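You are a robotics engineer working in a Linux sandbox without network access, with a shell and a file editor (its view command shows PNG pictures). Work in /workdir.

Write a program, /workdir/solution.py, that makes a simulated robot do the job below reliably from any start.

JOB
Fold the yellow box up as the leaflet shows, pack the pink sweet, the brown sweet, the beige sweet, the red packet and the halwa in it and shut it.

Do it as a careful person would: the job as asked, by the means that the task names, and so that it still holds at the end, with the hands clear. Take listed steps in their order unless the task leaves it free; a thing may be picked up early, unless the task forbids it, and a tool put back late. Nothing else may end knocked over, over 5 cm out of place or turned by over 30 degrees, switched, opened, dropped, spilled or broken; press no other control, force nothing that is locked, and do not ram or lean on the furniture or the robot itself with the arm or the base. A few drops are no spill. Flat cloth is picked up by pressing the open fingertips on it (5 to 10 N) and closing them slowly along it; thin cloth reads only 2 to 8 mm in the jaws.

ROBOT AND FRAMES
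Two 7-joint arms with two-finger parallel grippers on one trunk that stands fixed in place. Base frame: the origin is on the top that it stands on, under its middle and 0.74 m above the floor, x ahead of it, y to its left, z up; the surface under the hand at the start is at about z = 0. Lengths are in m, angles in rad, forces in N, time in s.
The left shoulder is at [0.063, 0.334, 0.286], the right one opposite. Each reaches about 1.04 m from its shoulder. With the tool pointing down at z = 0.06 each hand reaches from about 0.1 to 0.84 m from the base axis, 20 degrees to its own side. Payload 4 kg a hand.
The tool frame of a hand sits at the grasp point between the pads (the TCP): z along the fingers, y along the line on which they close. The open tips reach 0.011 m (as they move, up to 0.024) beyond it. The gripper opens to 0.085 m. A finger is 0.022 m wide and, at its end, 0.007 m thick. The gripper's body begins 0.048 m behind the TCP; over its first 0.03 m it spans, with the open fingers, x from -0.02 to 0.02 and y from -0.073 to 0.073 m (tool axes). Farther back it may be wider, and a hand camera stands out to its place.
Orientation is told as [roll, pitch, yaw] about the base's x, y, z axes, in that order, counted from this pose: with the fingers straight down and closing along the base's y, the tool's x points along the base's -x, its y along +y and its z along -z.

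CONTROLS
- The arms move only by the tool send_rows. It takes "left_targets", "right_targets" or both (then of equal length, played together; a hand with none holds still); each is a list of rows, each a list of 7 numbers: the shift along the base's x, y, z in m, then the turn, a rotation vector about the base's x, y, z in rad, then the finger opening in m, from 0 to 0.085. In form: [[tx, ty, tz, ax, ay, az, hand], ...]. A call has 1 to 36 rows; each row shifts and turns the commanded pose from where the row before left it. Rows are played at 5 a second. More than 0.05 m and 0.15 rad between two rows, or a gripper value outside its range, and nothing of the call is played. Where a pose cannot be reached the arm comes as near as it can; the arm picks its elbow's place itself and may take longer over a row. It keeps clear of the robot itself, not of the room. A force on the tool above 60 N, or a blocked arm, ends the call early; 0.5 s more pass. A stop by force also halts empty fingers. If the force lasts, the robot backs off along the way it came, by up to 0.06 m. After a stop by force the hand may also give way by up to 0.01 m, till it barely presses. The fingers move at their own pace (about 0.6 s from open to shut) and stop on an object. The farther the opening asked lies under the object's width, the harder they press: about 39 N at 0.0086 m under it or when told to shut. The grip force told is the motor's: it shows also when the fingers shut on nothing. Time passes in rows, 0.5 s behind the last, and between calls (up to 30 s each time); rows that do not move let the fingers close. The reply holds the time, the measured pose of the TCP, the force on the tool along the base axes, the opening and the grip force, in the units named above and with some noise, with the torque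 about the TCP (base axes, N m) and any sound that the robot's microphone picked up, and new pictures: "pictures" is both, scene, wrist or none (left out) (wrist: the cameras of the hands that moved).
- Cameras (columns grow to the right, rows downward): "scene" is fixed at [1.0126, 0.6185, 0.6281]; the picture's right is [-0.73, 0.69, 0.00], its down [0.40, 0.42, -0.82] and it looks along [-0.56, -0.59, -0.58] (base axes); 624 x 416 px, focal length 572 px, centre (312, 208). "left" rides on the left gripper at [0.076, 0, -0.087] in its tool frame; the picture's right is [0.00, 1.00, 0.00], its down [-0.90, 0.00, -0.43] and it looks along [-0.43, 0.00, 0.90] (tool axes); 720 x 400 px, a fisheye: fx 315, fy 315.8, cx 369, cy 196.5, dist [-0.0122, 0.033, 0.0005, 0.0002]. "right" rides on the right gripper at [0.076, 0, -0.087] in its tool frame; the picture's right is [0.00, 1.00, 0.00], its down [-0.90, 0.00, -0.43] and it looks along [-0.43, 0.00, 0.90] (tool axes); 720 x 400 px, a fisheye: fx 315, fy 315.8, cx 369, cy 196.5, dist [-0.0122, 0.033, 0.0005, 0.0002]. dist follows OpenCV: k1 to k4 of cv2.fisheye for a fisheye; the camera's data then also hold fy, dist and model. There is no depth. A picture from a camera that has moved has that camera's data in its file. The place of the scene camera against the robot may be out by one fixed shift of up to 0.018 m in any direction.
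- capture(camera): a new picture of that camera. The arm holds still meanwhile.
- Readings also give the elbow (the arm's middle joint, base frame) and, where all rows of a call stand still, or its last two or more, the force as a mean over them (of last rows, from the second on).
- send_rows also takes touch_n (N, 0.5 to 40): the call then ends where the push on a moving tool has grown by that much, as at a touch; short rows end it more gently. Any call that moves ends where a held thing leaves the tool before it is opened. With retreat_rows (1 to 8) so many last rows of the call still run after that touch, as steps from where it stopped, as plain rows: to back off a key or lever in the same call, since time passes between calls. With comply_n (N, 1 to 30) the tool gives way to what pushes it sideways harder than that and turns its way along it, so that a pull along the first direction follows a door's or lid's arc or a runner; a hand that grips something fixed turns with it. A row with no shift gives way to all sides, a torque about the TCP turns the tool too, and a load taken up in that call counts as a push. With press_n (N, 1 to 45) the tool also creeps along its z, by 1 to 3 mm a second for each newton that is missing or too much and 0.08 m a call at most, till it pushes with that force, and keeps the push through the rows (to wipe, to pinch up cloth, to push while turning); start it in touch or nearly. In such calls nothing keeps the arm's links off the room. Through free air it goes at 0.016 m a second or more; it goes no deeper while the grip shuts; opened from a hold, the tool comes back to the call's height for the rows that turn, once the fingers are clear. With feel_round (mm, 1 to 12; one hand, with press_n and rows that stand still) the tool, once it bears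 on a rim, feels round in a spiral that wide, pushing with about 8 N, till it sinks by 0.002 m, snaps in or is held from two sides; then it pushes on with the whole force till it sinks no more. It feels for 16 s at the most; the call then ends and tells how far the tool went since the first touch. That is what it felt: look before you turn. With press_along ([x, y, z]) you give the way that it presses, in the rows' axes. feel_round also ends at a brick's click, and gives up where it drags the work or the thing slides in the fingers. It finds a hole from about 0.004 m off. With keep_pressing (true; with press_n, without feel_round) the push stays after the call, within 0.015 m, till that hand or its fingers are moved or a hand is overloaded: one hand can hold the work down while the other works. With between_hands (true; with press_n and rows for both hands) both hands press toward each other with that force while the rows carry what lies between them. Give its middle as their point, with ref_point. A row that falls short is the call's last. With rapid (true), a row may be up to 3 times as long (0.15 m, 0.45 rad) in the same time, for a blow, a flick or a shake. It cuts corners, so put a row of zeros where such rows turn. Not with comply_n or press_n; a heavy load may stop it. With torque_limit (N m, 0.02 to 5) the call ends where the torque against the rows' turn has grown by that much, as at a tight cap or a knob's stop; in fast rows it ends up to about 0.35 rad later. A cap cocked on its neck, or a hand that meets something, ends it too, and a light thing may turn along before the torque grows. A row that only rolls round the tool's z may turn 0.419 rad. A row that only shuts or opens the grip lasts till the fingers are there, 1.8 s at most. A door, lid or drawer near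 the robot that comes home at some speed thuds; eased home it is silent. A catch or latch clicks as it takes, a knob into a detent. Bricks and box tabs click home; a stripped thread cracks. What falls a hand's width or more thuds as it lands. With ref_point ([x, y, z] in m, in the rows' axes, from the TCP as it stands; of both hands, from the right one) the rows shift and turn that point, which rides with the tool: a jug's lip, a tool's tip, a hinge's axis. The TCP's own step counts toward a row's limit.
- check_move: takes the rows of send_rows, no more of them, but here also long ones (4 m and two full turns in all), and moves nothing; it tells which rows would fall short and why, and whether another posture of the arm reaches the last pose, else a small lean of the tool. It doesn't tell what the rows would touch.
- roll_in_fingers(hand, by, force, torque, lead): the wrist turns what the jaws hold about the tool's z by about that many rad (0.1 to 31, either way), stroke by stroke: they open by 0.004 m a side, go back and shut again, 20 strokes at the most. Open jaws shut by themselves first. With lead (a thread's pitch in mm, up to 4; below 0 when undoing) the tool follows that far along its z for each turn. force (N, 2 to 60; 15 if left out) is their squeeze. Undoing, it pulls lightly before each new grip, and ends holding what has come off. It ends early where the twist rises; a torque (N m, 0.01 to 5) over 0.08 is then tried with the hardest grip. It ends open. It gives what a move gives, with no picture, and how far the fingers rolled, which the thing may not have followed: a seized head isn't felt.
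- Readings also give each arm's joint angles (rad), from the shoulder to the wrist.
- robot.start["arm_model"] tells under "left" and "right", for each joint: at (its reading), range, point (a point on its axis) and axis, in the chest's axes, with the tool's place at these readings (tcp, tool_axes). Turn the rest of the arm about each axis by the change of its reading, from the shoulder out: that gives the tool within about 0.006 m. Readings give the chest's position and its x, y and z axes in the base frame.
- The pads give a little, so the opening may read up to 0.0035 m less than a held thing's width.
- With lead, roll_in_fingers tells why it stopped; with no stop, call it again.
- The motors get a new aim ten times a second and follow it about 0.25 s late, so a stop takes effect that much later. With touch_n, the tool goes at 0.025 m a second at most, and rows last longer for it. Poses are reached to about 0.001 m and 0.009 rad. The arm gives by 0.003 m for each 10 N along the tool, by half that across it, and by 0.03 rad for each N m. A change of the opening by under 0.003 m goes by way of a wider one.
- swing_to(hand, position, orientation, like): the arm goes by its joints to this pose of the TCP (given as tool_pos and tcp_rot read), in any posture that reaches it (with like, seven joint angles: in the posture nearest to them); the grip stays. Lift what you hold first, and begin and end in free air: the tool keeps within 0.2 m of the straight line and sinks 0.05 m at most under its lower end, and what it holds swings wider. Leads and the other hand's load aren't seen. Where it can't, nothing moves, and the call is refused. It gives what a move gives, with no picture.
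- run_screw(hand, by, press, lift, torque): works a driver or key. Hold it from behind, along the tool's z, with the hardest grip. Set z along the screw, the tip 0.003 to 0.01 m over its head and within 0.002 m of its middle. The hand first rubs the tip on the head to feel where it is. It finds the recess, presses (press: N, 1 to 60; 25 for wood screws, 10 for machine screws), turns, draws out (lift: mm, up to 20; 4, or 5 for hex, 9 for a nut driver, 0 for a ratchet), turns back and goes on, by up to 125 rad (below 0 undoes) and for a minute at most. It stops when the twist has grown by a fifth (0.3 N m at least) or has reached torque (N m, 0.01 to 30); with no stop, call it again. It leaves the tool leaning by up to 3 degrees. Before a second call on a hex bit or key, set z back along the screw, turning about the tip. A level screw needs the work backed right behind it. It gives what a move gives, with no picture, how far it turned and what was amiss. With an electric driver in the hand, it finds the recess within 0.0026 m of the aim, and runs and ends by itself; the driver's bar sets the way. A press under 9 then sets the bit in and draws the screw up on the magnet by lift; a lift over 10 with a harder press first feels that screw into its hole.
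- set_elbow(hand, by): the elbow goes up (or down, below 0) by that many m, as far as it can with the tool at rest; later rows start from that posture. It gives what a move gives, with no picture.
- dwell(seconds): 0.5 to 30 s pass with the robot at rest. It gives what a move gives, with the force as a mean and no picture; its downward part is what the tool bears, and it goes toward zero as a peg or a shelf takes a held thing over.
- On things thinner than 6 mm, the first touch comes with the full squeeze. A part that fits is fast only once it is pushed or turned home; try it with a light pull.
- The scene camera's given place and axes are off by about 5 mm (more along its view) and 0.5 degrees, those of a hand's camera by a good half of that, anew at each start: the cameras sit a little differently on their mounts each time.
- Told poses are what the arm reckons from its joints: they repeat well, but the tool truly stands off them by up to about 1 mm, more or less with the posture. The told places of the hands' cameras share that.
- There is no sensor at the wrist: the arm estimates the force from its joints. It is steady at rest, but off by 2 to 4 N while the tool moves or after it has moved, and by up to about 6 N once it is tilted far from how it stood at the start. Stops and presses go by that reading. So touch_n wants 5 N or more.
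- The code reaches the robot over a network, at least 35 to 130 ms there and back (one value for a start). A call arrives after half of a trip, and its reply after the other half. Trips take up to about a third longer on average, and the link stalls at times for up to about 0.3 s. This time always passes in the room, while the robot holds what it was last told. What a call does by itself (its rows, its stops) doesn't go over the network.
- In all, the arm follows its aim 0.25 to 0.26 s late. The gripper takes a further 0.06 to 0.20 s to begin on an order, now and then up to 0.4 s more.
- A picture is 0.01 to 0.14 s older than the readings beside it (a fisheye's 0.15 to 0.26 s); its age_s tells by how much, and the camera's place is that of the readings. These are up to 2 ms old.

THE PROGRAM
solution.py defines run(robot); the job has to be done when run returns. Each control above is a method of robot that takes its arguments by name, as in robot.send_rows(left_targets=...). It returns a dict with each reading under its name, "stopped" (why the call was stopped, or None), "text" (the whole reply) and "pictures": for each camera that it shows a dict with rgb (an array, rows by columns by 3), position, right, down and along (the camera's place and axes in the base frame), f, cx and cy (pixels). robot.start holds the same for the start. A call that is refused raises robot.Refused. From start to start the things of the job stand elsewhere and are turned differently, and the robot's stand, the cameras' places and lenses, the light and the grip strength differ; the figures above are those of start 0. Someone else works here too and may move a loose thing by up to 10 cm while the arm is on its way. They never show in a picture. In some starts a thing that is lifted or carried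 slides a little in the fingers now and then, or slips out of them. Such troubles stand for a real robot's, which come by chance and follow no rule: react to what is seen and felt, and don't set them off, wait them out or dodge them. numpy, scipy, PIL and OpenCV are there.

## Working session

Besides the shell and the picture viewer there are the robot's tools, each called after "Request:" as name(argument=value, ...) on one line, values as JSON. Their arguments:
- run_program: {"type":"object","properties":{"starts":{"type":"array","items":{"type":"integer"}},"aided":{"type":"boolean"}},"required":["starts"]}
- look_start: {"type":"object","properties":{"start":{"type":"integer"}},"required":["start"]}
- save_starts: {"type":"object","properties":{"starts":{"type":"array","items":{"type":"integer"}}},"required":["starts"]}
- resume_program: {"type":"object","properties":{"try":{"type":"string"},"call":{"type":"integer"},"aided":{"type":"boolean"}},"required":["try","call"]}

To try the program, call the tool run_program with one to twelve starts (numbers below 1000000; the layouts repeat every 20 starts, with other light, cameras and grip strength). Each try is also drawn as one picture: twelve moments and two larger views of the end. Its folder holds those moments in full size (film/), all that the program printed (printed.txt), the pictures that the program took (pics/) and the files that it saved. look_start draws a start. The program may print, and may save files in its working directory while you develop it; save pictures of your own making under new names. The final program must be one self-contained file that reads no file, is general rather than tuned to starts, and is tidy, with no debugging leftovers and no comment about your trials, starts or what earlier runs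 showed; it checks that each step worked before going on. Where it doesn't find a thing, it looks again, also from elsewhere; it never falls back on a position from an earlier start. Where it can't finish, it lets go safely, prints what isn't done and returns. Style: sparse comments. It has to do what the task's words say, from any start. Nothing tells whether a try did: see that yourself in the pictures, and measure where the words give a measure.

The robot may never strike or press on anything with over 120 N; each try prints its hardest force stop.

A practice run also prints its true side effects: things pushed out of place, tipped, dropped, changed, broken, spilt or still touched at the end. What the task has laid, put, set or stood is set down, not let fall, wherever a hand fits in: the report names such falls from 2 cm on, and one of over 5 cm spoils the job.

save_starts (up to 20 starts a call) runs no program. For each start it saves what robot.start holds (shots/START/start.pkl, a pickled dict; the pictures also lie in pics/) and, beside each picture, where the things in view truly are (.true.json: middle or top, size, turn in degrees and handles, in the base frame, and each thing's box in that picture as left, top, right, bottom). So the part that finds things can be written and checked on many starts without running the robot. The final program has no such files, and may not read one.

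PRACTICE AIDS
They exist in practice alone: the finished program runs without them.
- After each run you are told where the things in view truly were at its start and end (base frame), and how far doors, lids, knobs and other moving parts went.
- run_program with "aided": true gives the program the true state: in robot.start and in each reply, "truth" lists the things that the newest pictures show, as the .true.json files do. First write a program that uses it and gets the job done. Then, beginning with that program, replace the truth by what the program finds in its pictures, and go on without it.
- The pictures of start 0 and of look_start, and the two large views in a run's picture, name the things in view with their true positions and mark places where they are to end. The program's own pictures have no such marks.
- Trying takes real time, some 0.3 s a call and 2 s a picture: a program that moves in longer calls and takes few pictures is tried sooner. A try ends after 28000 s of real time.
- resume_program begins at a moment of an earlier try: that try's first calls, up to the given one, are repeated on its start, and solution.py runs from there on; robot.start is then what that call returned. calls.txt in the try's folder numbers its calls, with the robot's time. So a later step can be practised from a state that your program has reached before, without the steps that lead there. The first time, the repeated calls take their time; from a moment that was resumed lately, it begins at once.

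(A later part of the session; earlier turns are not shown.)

View /workdir/v/pk.png

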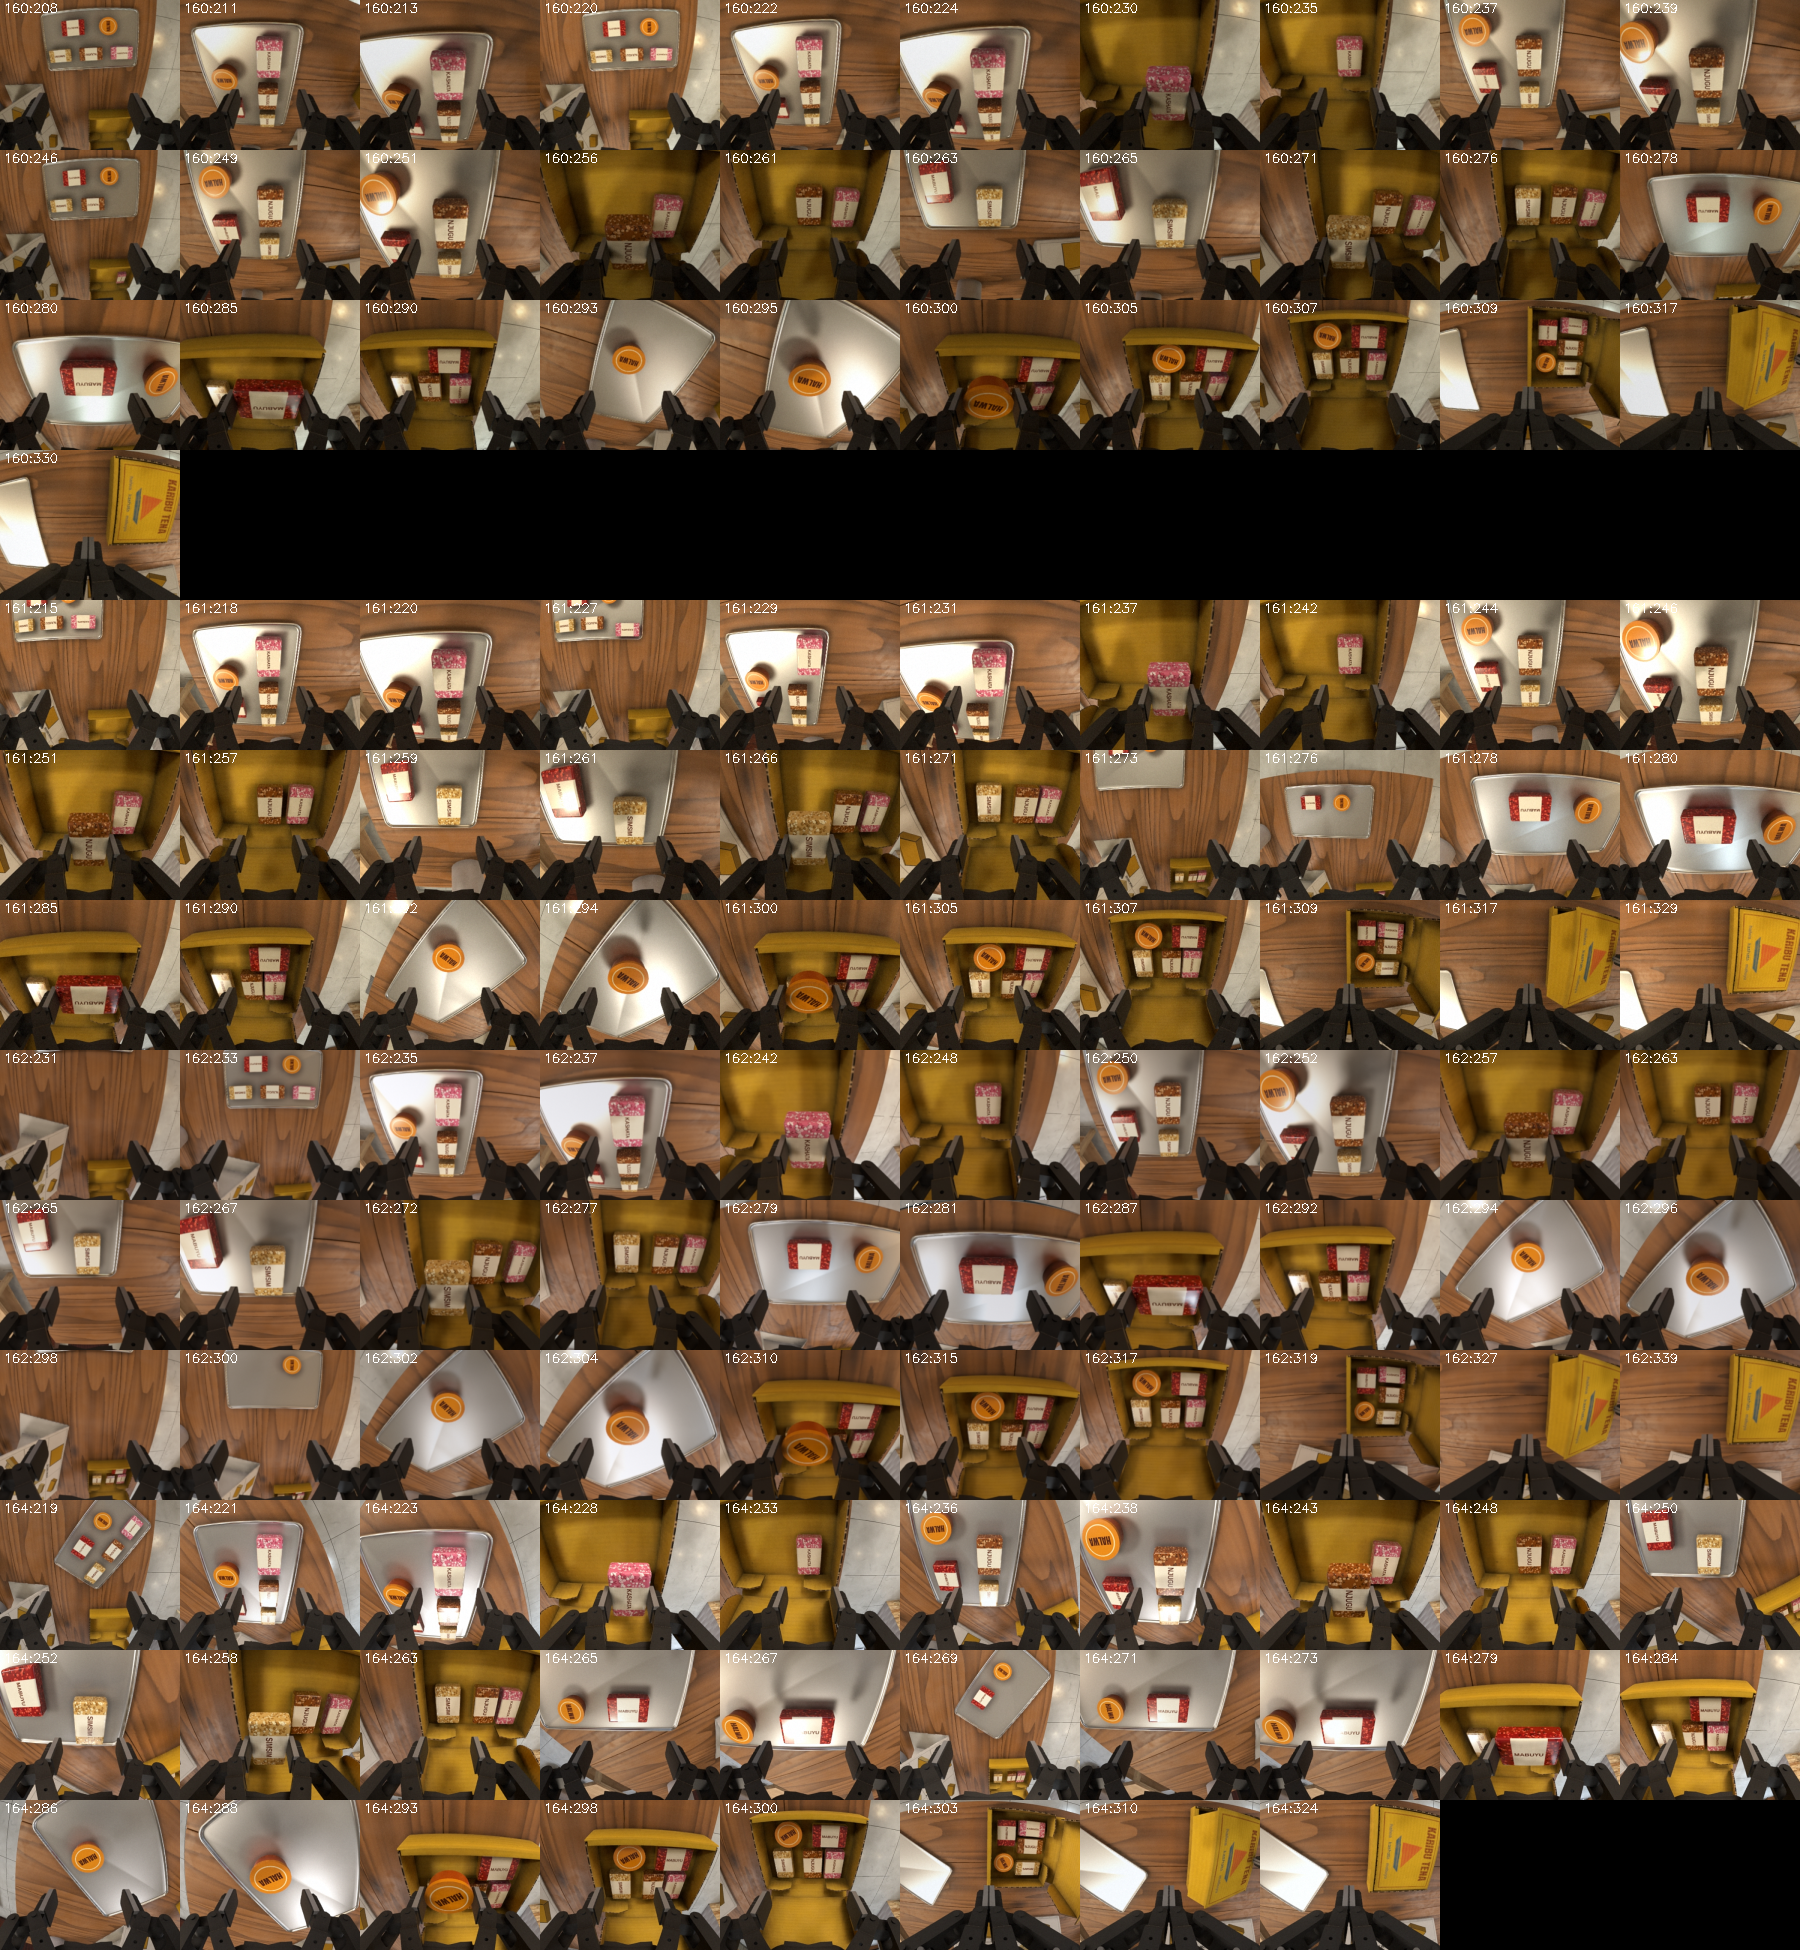

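View /workdir/v/pk2.png

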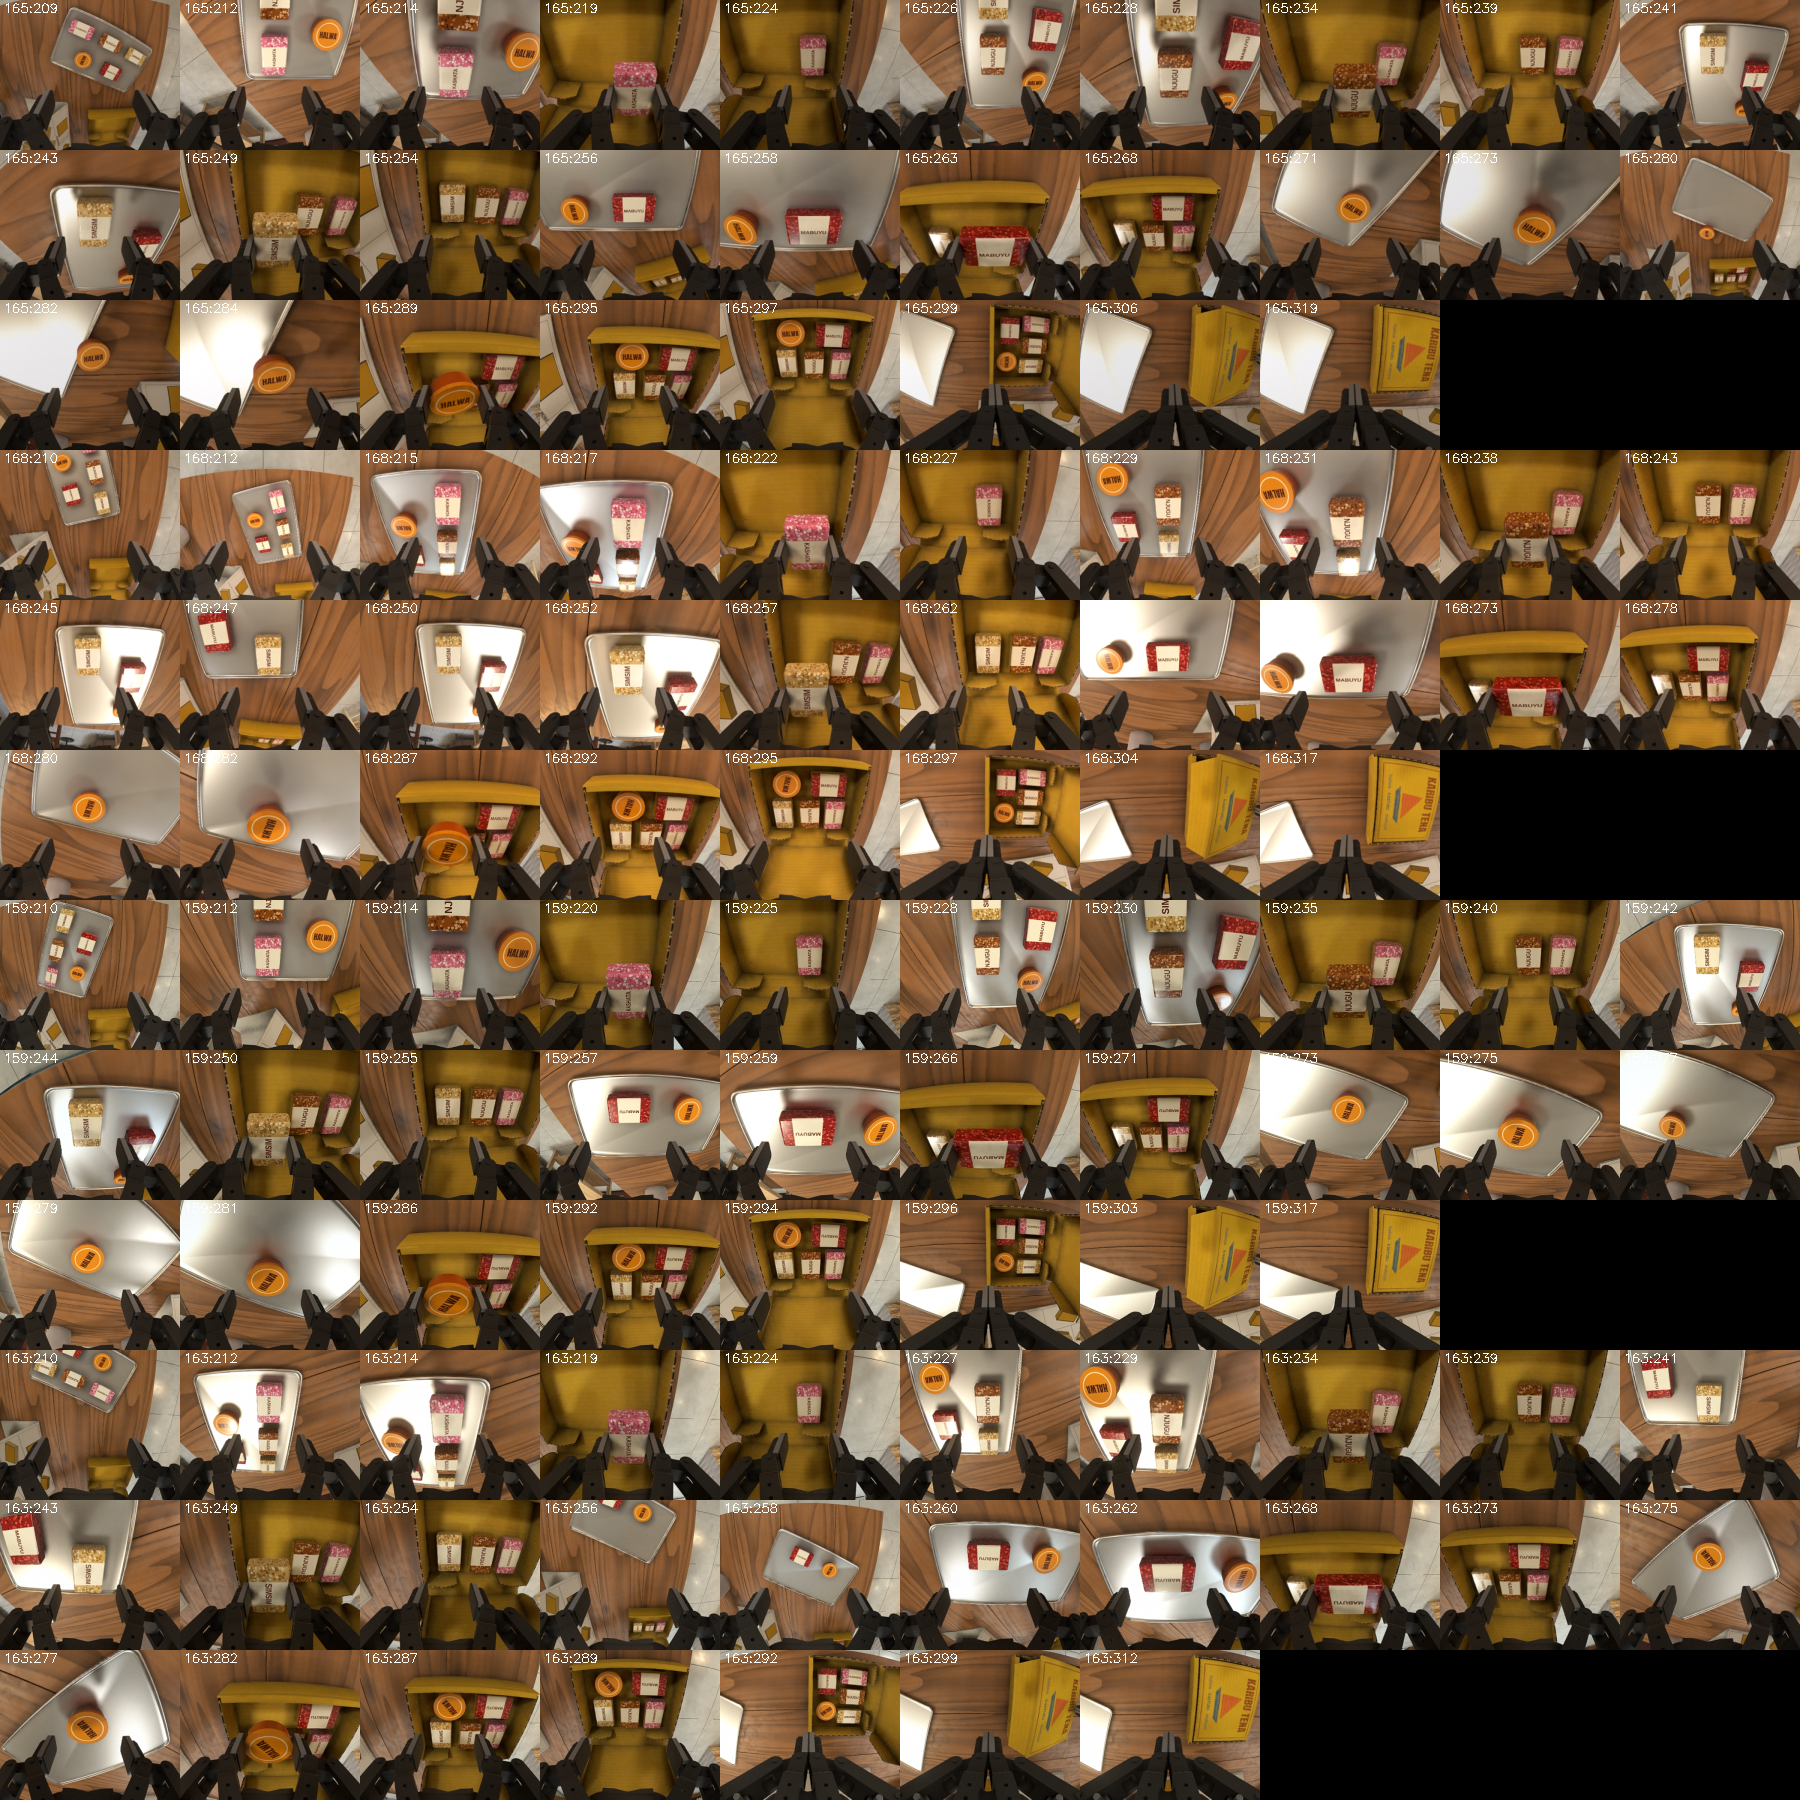

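```bash
cd /workdir && sed -n 420,760p solution.py
```

```text
        def misfit(x):
            state, bleed = settle(x)
            pixels = np.concatenate([
                (((self.card.rays(self.card.fold(state, sight.camera()), edges.chosen) - edges.rays) * edges.across).sum(1)
                 - edges.offsets + bleed) * (edges.strength > 0.25) for sight, edges in zip(sights, seen)]) / (0.4 + reach / 8)
            return np.r_[0.4 * np.sign(pixels) * np.sqrt(np.log1p(pixels ** 2)), x]

        x = np.zeros(len(free))
        for reach in reaches:
            seen = [self.edges(sight, settle(x)[0], reach) for sight in sights]
            x = least_squares(misfit, x, max_nfev=8, ftol=1e-3).x
        return settle(x)[0]

    def search(self, sights, state, span):
        """The best place on a grid round the state: yellow on the panels, and none on the table beside them."""
        turns, shifts = self.card.fold(np.r_[0, 0, 0, state[3:]], (np.zeros(3), np.eye(3)))
        on = np.concatenate([(0.75 * self.card.rim[self.card.owner == i][::9] + 0.25 * outline.mean(0)) @ turns[i].T + shifts[i]
                             for i, (_, outline) in enumerate(PLAN.values())])
        table = np.stack(np.meshgrid(np.arange(-0.18, 0.19, 0.025), np.arange(-0.36, 0.23, 0.025), 0), -1).reshape(-1, 3)
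        gap = (np.linalg.norm((table[:, None] - on)[..., :2], axis=2) - 0.4 * on[:, 2]).min(1)
        points = np.r_[on, table[(gap > 0.03) & (gap < 0.055)]]
        weights = np.where(np.arange(len(points)) < len(on), 1, -1.5)
        maps = [cv2.GaussianBlur((sight.yellow - 0.4) * sight.clear, (0, 0), 3) for sight in sights]
        state = state.copy()
        for span, spin, count in ((span, 0.52, round(span / 0.018)), (0.016, 0.12, 4)):
            grid = np.linspace(-span, span, 2 * count + 1)
            places = np.stack(np.meshgrid(state[0] + grid, state[1] + grid, 0), -1).reshape(-1, 3)
            yaws = state[2] + np.linspace(-spin, spin, 9)
            scores = np.array([sum(sight.at(image, places[:, None] + points @ turn(Z * yaw).T) @ weights
                                   for sight, image in zip(sights, maps)) for yaw in yaws])
            i, j = np.unravel_index(scores.argmax(), scores.shape)
            state[:3] = *places[j, :2], yaws[i]
        return state

    def scan(self, sights, state, panel):
        index = PANELS.index(panel)
        length = np.ptp(PLAN[panel][1] @ self.card.planes[index, 2, :3])
        angles = np.arange(*rad([-70, 110] if panel.endswith(' ear') else [0, 125]), 0.0035 / length)
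        tries = np.tile(state, (len(angles), 1))
        tries[:, index + 3] = angles
        return max([state, *tries], key=lambda other: self.score(sights, other, 3)[0] - 2 * np.abs(other - state).sum())

    def fit(self, sights, state, moved):
        state = self.refine(sights, state, 0, (14, 6))
        for panel in moved:
            state = self.scan(sights, state, panel)
        loose = [0.15 if panel in moved else 0.04 * (abs(angle) > 0.1) for panel, angle in zip(PANELS, state[3:])]
        return self.refine(sights, state, loose, (6, 3, 2))

    def follow(self, box, sights, expected, searches=(None, NEARBY, ANYWHERE)):
        """Updates the box from pictures, trying the panels that were worked on as expected, as they were, and flat."""
        def best(guesses):
            states = [self.fit(sights, guess, expected) for guess in guesses]
            fits.extend((*self.score(sights, state, self.tolerance), state) for state in states)
            return max(fits, key=lambda entry: entry[0])[1:]

        fits, starts = [], [box.state(**expected), box.state()][:1 + bool(expected)]
        for area in searches:
            share, state = best(starts if not area else [self.search(sights, start + np.eye(len(start))[2] * spin, area.span)
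                                                         for start in starts for spin in area.spins])
            if expected:
                share, state = best(np.r_[state[:3], start[3:]] for start in (*starts, box.state(**dict.fromkeys(expected, 0))))
            if share > (0.7 if area else 0.85):
                box.adopt(state)
                return True
        return False


def tone(rgb):
    """Lightness, redness and yellowness, on a scale on which the light only adds a constant."""
    return np.log(np.float32(rgb) + 20) @ np.float32([[0.4, 2, 0], [0.4, -2, 1.2], [0.4, 0, -1.2]])


def pattern(kind, yaw, step):
    """A thing's top as a small map of tones, and the weight of each cell."""
    cells = np.arange(-round(0.04 / step), round(0.04 / step) + 1) * step
    x, y = np.meshgrid(cells, cells)
    u, v = x * np.cos(yaw) + y * np.sin(yaw), y * np.cos(yaw) - x * np.sin(yaw)
    along, across = (abs(u), abs(v)) if kind.width > kind.length else (abs(v), abs(u))

    def inside(margin):
        return np.clip(0.5 + margin / 0.006, 0, 1)[..., None]

    long, short = max(kind[:2]) / 2, min(kind[:2]) / 2
    if long == short:
        weight, label = inside(long - 0.004 - np.hypot(u, v)), 0.3 * inside(0.001 - abs(np.hypot(u, v) - 0.02))
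        text = inside(np.minimum(0.0155 - along, 0.0065 - across)) * [0.4, 0.48, 0.1]
    else:
        weight, label = inside(np.minimum(long - along, short - across) - 0.002), inside(long / 2 - along)
        text = inside(np.minimum(0.016 - along, 0.003 - across)) * [0.2, 0.3, 0.34]
    return tone((kind.colour + label * np.subtract(LABEL, kind.colour)) * (1 - text)), np.float32(weight[..., 0] / weight.sum())


def match(sight, kind, centre, span, step, yaws):
    """Where, round a point at the height of its top, a thing's pattern fits best: the fit (up to 1), place and yaw."""
    fine, every = np.arange(-span - 0.04, span + 0.04, 0.001), np.s_[::round(step * 1000), ::round(step * 1000)]
    points = np.stack(np.meshgrid(centre[0] + fine, centre[1] + fine, centre[2]), -1)[:, :, 0]
    plan, points = tone(cv2.GaussianBlur(sight.at(sight.rgb, points), (0, 0), 1.8)[every]), points[every]
    margin, found = round(0.04 / step), []
    for yaw in yaws:
        tones, weight = pattern(kind, yaw, step)
        usual = np.tensordot(weight, tones)
        tones -= usual
        mean = cv2.filter2D(plan, -1, weight)
        shared = sum(cv2.filter2D(plan[..., c], -1, tones[..., c] * weight) for c in range(3))
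        spread = cv2.filter2D((plan ** 2).sum(2), -1, weight) - (mean ** 2).sum(2) + np.tensordot(weight, tones ** 2).sum()
        cast = np.maximum(((mean - usual) ** 2 * [0.1, 0.5, 0.5]).sum(2) - 0.03, 0)
        fits = (2 * shared / (spread + cast))[margin:-margin, margin:-margin]
        cell = np.unravel_index(fits.argmax(), fits.shape)
        found.append((fits[cell], points[cell[0] + margin, cell[1] + margin], yaw))
    return max(found, key=lambda entry: entry[0])


def has_text(sight, kind, top, yaw):
    along = turn(Z * yaw) @ (X if kind.width > kind.length else Y)
    lines = top + np.linspace(-0.014, 0.014, 29)[:, None] * along + np.outer([-0.011, 0, 0.011], np.cross(Z, along))[:, None]
    before, text, after = sight.at(sight.rgb, lines)[..., 1].mean(1)
    return text < 0.92 * min(before, after)


def spot(sight, name, centre, span, awaited=False, levels=(TRAY_Z, TRAY_Z + 0.02)):
    """Finds the named thing near a point under it. Its size in the picture tells on which level it lies."""
    def on_level(z):
        return camera + (top - camera) * (z + kind.height - camera[2]) / (top - camera)[2]

    kind, camera = ITEMS[name], sight.camera()[0]
    _, top, yaw = match(sight, kind, centre + Z * kind.height, span, 0.003, rad(range(0, 180, 12)))
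    level = max(levels, key=lambda z: match(sight, kind, on_level(z - 0.003), 0.005, 0.001, [yaw])[0])
    fit, top, yaw = match(sight, kind, on_level(level), 0.005, 0.001, yaw + rad(range(-9, 10, 2)))
    rival = max(match(sight, other, top, 0.008, 0.002, [yaw, yaw + np.pi / 2])[0] for other in ITEMS.values() if other != kind)
    plain = fit > max(0.58 if name == 'halwa' else 0.8, rival) and has_text(sight, kind, top, yaw)
    if plain or (awaited and fit > max(0.55, rival - 0.2)):
        return Frame(*top[:2], yaw, level)


class Eyes(BoxFinder):
    def __init__(self, robot):
        super().__init__()
        self.robot, self.mounts = robot, {camera: np.zeros(6) for camera in (*HANDS, 'scene')}

    def look(self, camera):
        return Sight(self.robot.capture(camera=camera)['pictures'][camera], self.mounts[camera])

    def calibrate(self, box, sights):
        """Learns from several views of the flat blank how the hands' cameras sit on their mounts."""
        state = self.refine(sights, box.state(), 0, (14, 6))
        box.adopt(self.refine(sights, state, 0, (8, 4, 3, 2), [self.mounts[hand] for hand in HANDS]))
        self.tolerance = 2.5


FOLDING_PLACE, PACKING_PLACE = Frame(0.58, -0.15, 0), Frame(0.575, -0.05, 0)
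LEFT_HOLD, RIGHT_HOLD = attitude(-90, -8, 30), attitude(-270, 0, -30)
ALONG, SLANT = attitude(-180), attitude(-270, 0, -25)
ROLL_X, FRONT_PIN = 0.04, np.array([0, 8, -35])
# The inner and the outer fingertip (y, z in mm), the push, and the widest opening at which the card has followed.
ROLL = [((29, 79), (84, 27), 7, 90), ((41, 58), (84, 26), 7, 70), ((43, 45), (84, 24), 7, 60),
        ((49, 34), (84, 22), 6, 47), ((58, 25), (84, 20), 4, 39), ((66, 20), (84, 19), 2, 35)]


def attempts(count, failure):
    """Counts tries for a loop that leaves on success."""
    yield from range(count)
    raise Failed(failure)


def until(done, count, failure):
    for attempt in range(count):
        if done():
            return
        yield attempt
    if not done():
        raise Failed(failure)


def until_bent(box, panel, angle):
    return until(lambda: box.angle[panel] > angle, 4, f'the {panel} does not stay folded')


def inspect(arms, eyes, box, hand, y, expected={}, height=0.17, axes=ALONG, x=-0.01):
    """Looks where the box is and how the panels that were worked on stand, from other places if need be."""
    for dx, dy, dz in ((0, 0, 0), (0.03, 0.03, 0.03), (-0.02, -0.02, 0.08)):
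        view = box.tool([x + dx, y + dy * (1 if hand == 'left' else -1), height + dz], axes)
        arms.go(hand, *arms.rise(hand, 0.1), in_reach(hand, view))
        arms.trim(hand)
        if eyes.follow(box, [eyes.look(hand)], expected, (None, NEARBY)):
            return
    if not eyes.follow(box, [eyes.look(camera) for camera in (hand, 'scene')], expected, (NEARBY, ANYWHERE)):
        raise Failed('the box cannot be made out')


def slide(arms, box, goal):
    """One stroke of dragging the card under two fingertips."""
    spin = np.clip(1.5 * wrap(goal.yaw - box.yaw), -rad(64), rad(64))
    shift = 1.15 * (goal.origin - box.origin)
    steps = int(max(np.linalg.norm(shift) / 0.012, abs(spin) / 0.09)) + 2
    down, stroke = {}, {}
    for hand, side, axes in (('left', 1, attitude(-90, 0, 18)), ('right', -1, attitude(-270, 0, -18))):
        tips = [box.origin + t * shift + side * 0.11 * turn(Z * spin * (t - 0.5)) @ Y + Z * CARD
                for t in np.linspace(0, 1, steps + 1)]
        touch = [against(Pose(tip - axes[:, 2] * TIP, axes, 0), Z) for tip in tips]
        down[hand] = arms.over(hand, touch[0].shifted(Z * 0.002), 0.08)
        stroke[hand] = [pressing(hand, touch[0], -14 * Z)] * 2
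        stroke[hand] += [pressing(hand, b, 6 * unit(b.pos - a.pos + 1e-6) - 14 * Z) for a, b in zip(touch, touch[1:])]
        stroke[hand] += [stroke[hand][-1], touch[-1], touch[-1].shifted(Z * 0.03)]
    arms.move(**down)
    arms.move(**stroke)
    box.put(*goal.origin[:2], box.yaw + spin / 1.5)


def survey(arms, eyes, box, yaws, height=0.2):
    poses = {}
    for hand, y, yaw in zip(HANDS, (0.05, -0.17), yaws):
        tip = box.origin * [0, 1, 0] + [0.55, y, height]
        poses[hand] = arms.rise(hand, 0.08) + [in_reach(hand, Pose(tip + Z * TIP, attitude(yaw), 0))]
    arms.move(**poses)
    for hand in HANDS:
        arms.trim(hand)
    return [eyes.look(hand) for hand in HANDS]


def place_blank(arms, eyes, box):
    eyes.follow(box, [eyes.look('scene')], {}, [ANYWHERE])
    seen = True
    for _ in attempts(12, 'the blank cannot be found or slid to a free place'):
        sights = survey(arms, eyes, box, (-90, -270), 0.2 if seen else 0.28)
        seen = eyes.follow(box, sights, {})
        if not seen:
            eyes.follow(box, [eyes.look('scene')], {}, [ANYWHERE])
        elif np.linalg.norm(box.origin - FOLDING_PLACE.origin) < 0.008 and abs(box.yaw) < rad(3):
            break
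        else:
            slide(arms, box, FOLDING_PLACE)
    eyes.calibrate(box, sights + survey(arms, eyes, box, (-180, -180)))


def hold(arms, hand, box, point, axes, force):
    """Pins the card down with the shut fingertips, unless they are there already."""
    touch = against(box.tool([*point, CARD], axes), Z)
    firm = pressing(hand, touch, box.axes @ force)
    if np.linalg.norm(firm.pos - arms.aim[hand].pos) > 0.008:
        arms.go(hand, *arms.over(hand, touch.shifted(Z * 0.002), 0.08), *between(touch, firm, 0.008))


class Crease:
    """A level fold line, worked with the narrow side of the shut fingers."""

    def __init__(self, hand, box, hinge, out, reach, axes, room=0.007):
        self.hand, self.box, self.out, self.reach, self.axes = hand, box, out, reach, axes
        self.hinge, self.clear = np.array([*hinge, HINGE_Z]), reach + room

    def place(self, point, force=(0, 0, 0)):
        pose = self.box.tool(self.hinge + point, self.axes, x=-0.011 * np.sign(self.axes[:, 0] @ self.out))
        return pressing(self.hand, pose, self.box.axes @ force)

    def at(self, angle, radius, inward=0.0, onward=0.0):
        along = self.out * np.cos(rad(angle)) + Z * np.sin(rad(angle))
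        across = Z * np.cos(rad(angle)) - self.out * np.sin(rad(angle))
        return self.place(radius * along - CARD / 2 * across, onward * across - inward * along)

    def beside(self, angle):
        r, a = self.reach, rad(angle)
        return self.place(self.out * (r * np.cos(a) + CARD / 2 * np.sin(a)) + Z * max(0.002, r * np.sin(a) - 0.012),
                          -4 * self.out)


def prise(arms, crease, force, top=50):
    """Lifts a flat panel by friction on its edge, and lets it spring back to a slant."""
    hand, r = crease.hand, crease.reach
    poses = arms.over(hand, crease.at(0, crease.clear).shifted(Z * 0.002), 0.08)
    poses += [crease.at(0, r + 0.007), crease.at(0, r + 0.007, 0, -3), crease.at(0, r + 0.003, 0, -3)]
    poses += [crease.at(0, r, force * t, -3) for t in (0, 0.3, 0.6, 1, 1)]
    arms.go(hand, *poses)
    arms.go(hand, *[crease.at(a, r, force, min(a / 4, 4)) for a in np.linspace(0, top, 14)])
    arms.go(hand, crease.at(top, r + 0.008), crease.at(4, crease.clear).above(0.7 * r), crease.at(4, crease.clear))


def lift(arms, crease, angle, force):
    """Brings the fingers beside a panel's free edge, prising it up first if it lies flat."""
    if angle < 12:
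        prise(arms, crease, force)
    else:
        arms.go(crease.hand, *arms.over(crease.hand, crease.at(4, crease.clear), 0.08))


def fold_over(arms, crease, angle, force, seconds):
    """Bends a slanting panel far past its place and holds it there, since it springs back."""
    hand, radius = crease.hand, crease.reach - 0.012
    arc = np.linspace(90, angle, 8)
    arms.go(hand, *[crease.beside(a) for a in range(2, 90, 6)],
            *[crease.at(a, radius, 0, np.interp(a, [angle - 15, angle], [7, force])) for a in arc])
    arms.robot.dwell(seconds=seconds)
    back = [crease.at(a, radius) for a in np.linspace(angle - 15, 0.6 * angle - 20, 6)]
    arms.go(hand, *back, back[-1].shifted(Z * 0.04))


def raise_sides(arms, eyes, box):
    for side, name in SIDES.items():
        panel = name + ' side'
        crease = Crease('right', box, (side * SIDE_X, -0.005), side * X, WALL, attitude(-180, -5 if side > 0 else 0))
        for attempt in until_bent(box, panel, 84):
            with suppress(Snagged):
                hold(arms, 'left', box, (-side * 0.045, 0.025), LEFT_HOLD, [side * 8, 0, -35])
                arms.go('right', box.tool([side * 0.15, -0.07, 0.11], crease.axes))
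                lift(arms, crease, box.angle[panel], 17 + attempt)
                fold_over(arms, crease, 150 + 2 * attempt, 17, 6)
            inspect(arms, eyes, box, 'right', -0.08, {panel: 88, name + ' front ear': -30, name + ' back ear': -65})


def fold_ear(arms, hand, box, side, end, angle):
    axes = attitude(-180, side * 4, end * 24)
    poses = []
    for a in rad([-50, -35, -20, *np.arange(0, angle - 3, 9), angle, angle - 25, angle - 50, angle - 75]):
        along = end * Y * np.cos(a) - side * X * np.sin(a)
        normal = side * X * np.cos(a) + end * Y * np.sin(a)
        height = np.interp(deg(a), [25, 80], [0.012, 0.026])
        point = np.array([side * (SIDE_X + 0.002), end * EAR_Y, height]) + along * 0.04 + normal * CARD / 2
        poses.append(against(box.tool(point, axes), box.axes @ normal))
    arms.go(hand, *arms.over(hand, poses[0], 0.075), *poses[1:-3])
    arms.robot.dwell(seconds=4)
    arms.go(hand, *poses[-3:], poses[-1].shifted(Z * 0.05))


def fold_ears(arms, eyes, box, hand, end, pin):
    ears = {side: f"{name} {'front' if end > 0 else 'back'} ear" for side, name in SIDES.items()}
    for attempt in until(lambda: min(map(box.angle.get, ears.values())) >= 74, 4, 'the ears do not stay in'):
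        with suppress(Snagged):
            pin()
            for side in (-1, 1):
                if box.angle[ears[side]] < 74:
                    fold_ear(arms, hand, box, side, end, 146 + 3 * attempt)
        inspect(arms, eyes, box, hand, end * 0.1, {'far side': 85, 'near side': 85, **dict.fromkeys(ears.values(), 82)})


def nudge_side(arms, box, side, depth):
    def at(x):
        return against(box.tool([side * x, 0.05, 0.03], attitude(-180, side * 3, 30)), box.axes @ (side * X))
    inner = at(SIDE_X - depth)
    arms.go('left', *arms.over('left', at(0.118), 0.075), *between(at(0.118), inner, 0.005), inner, inner,
            at(0.11), at(0.11).above(0.075))
```

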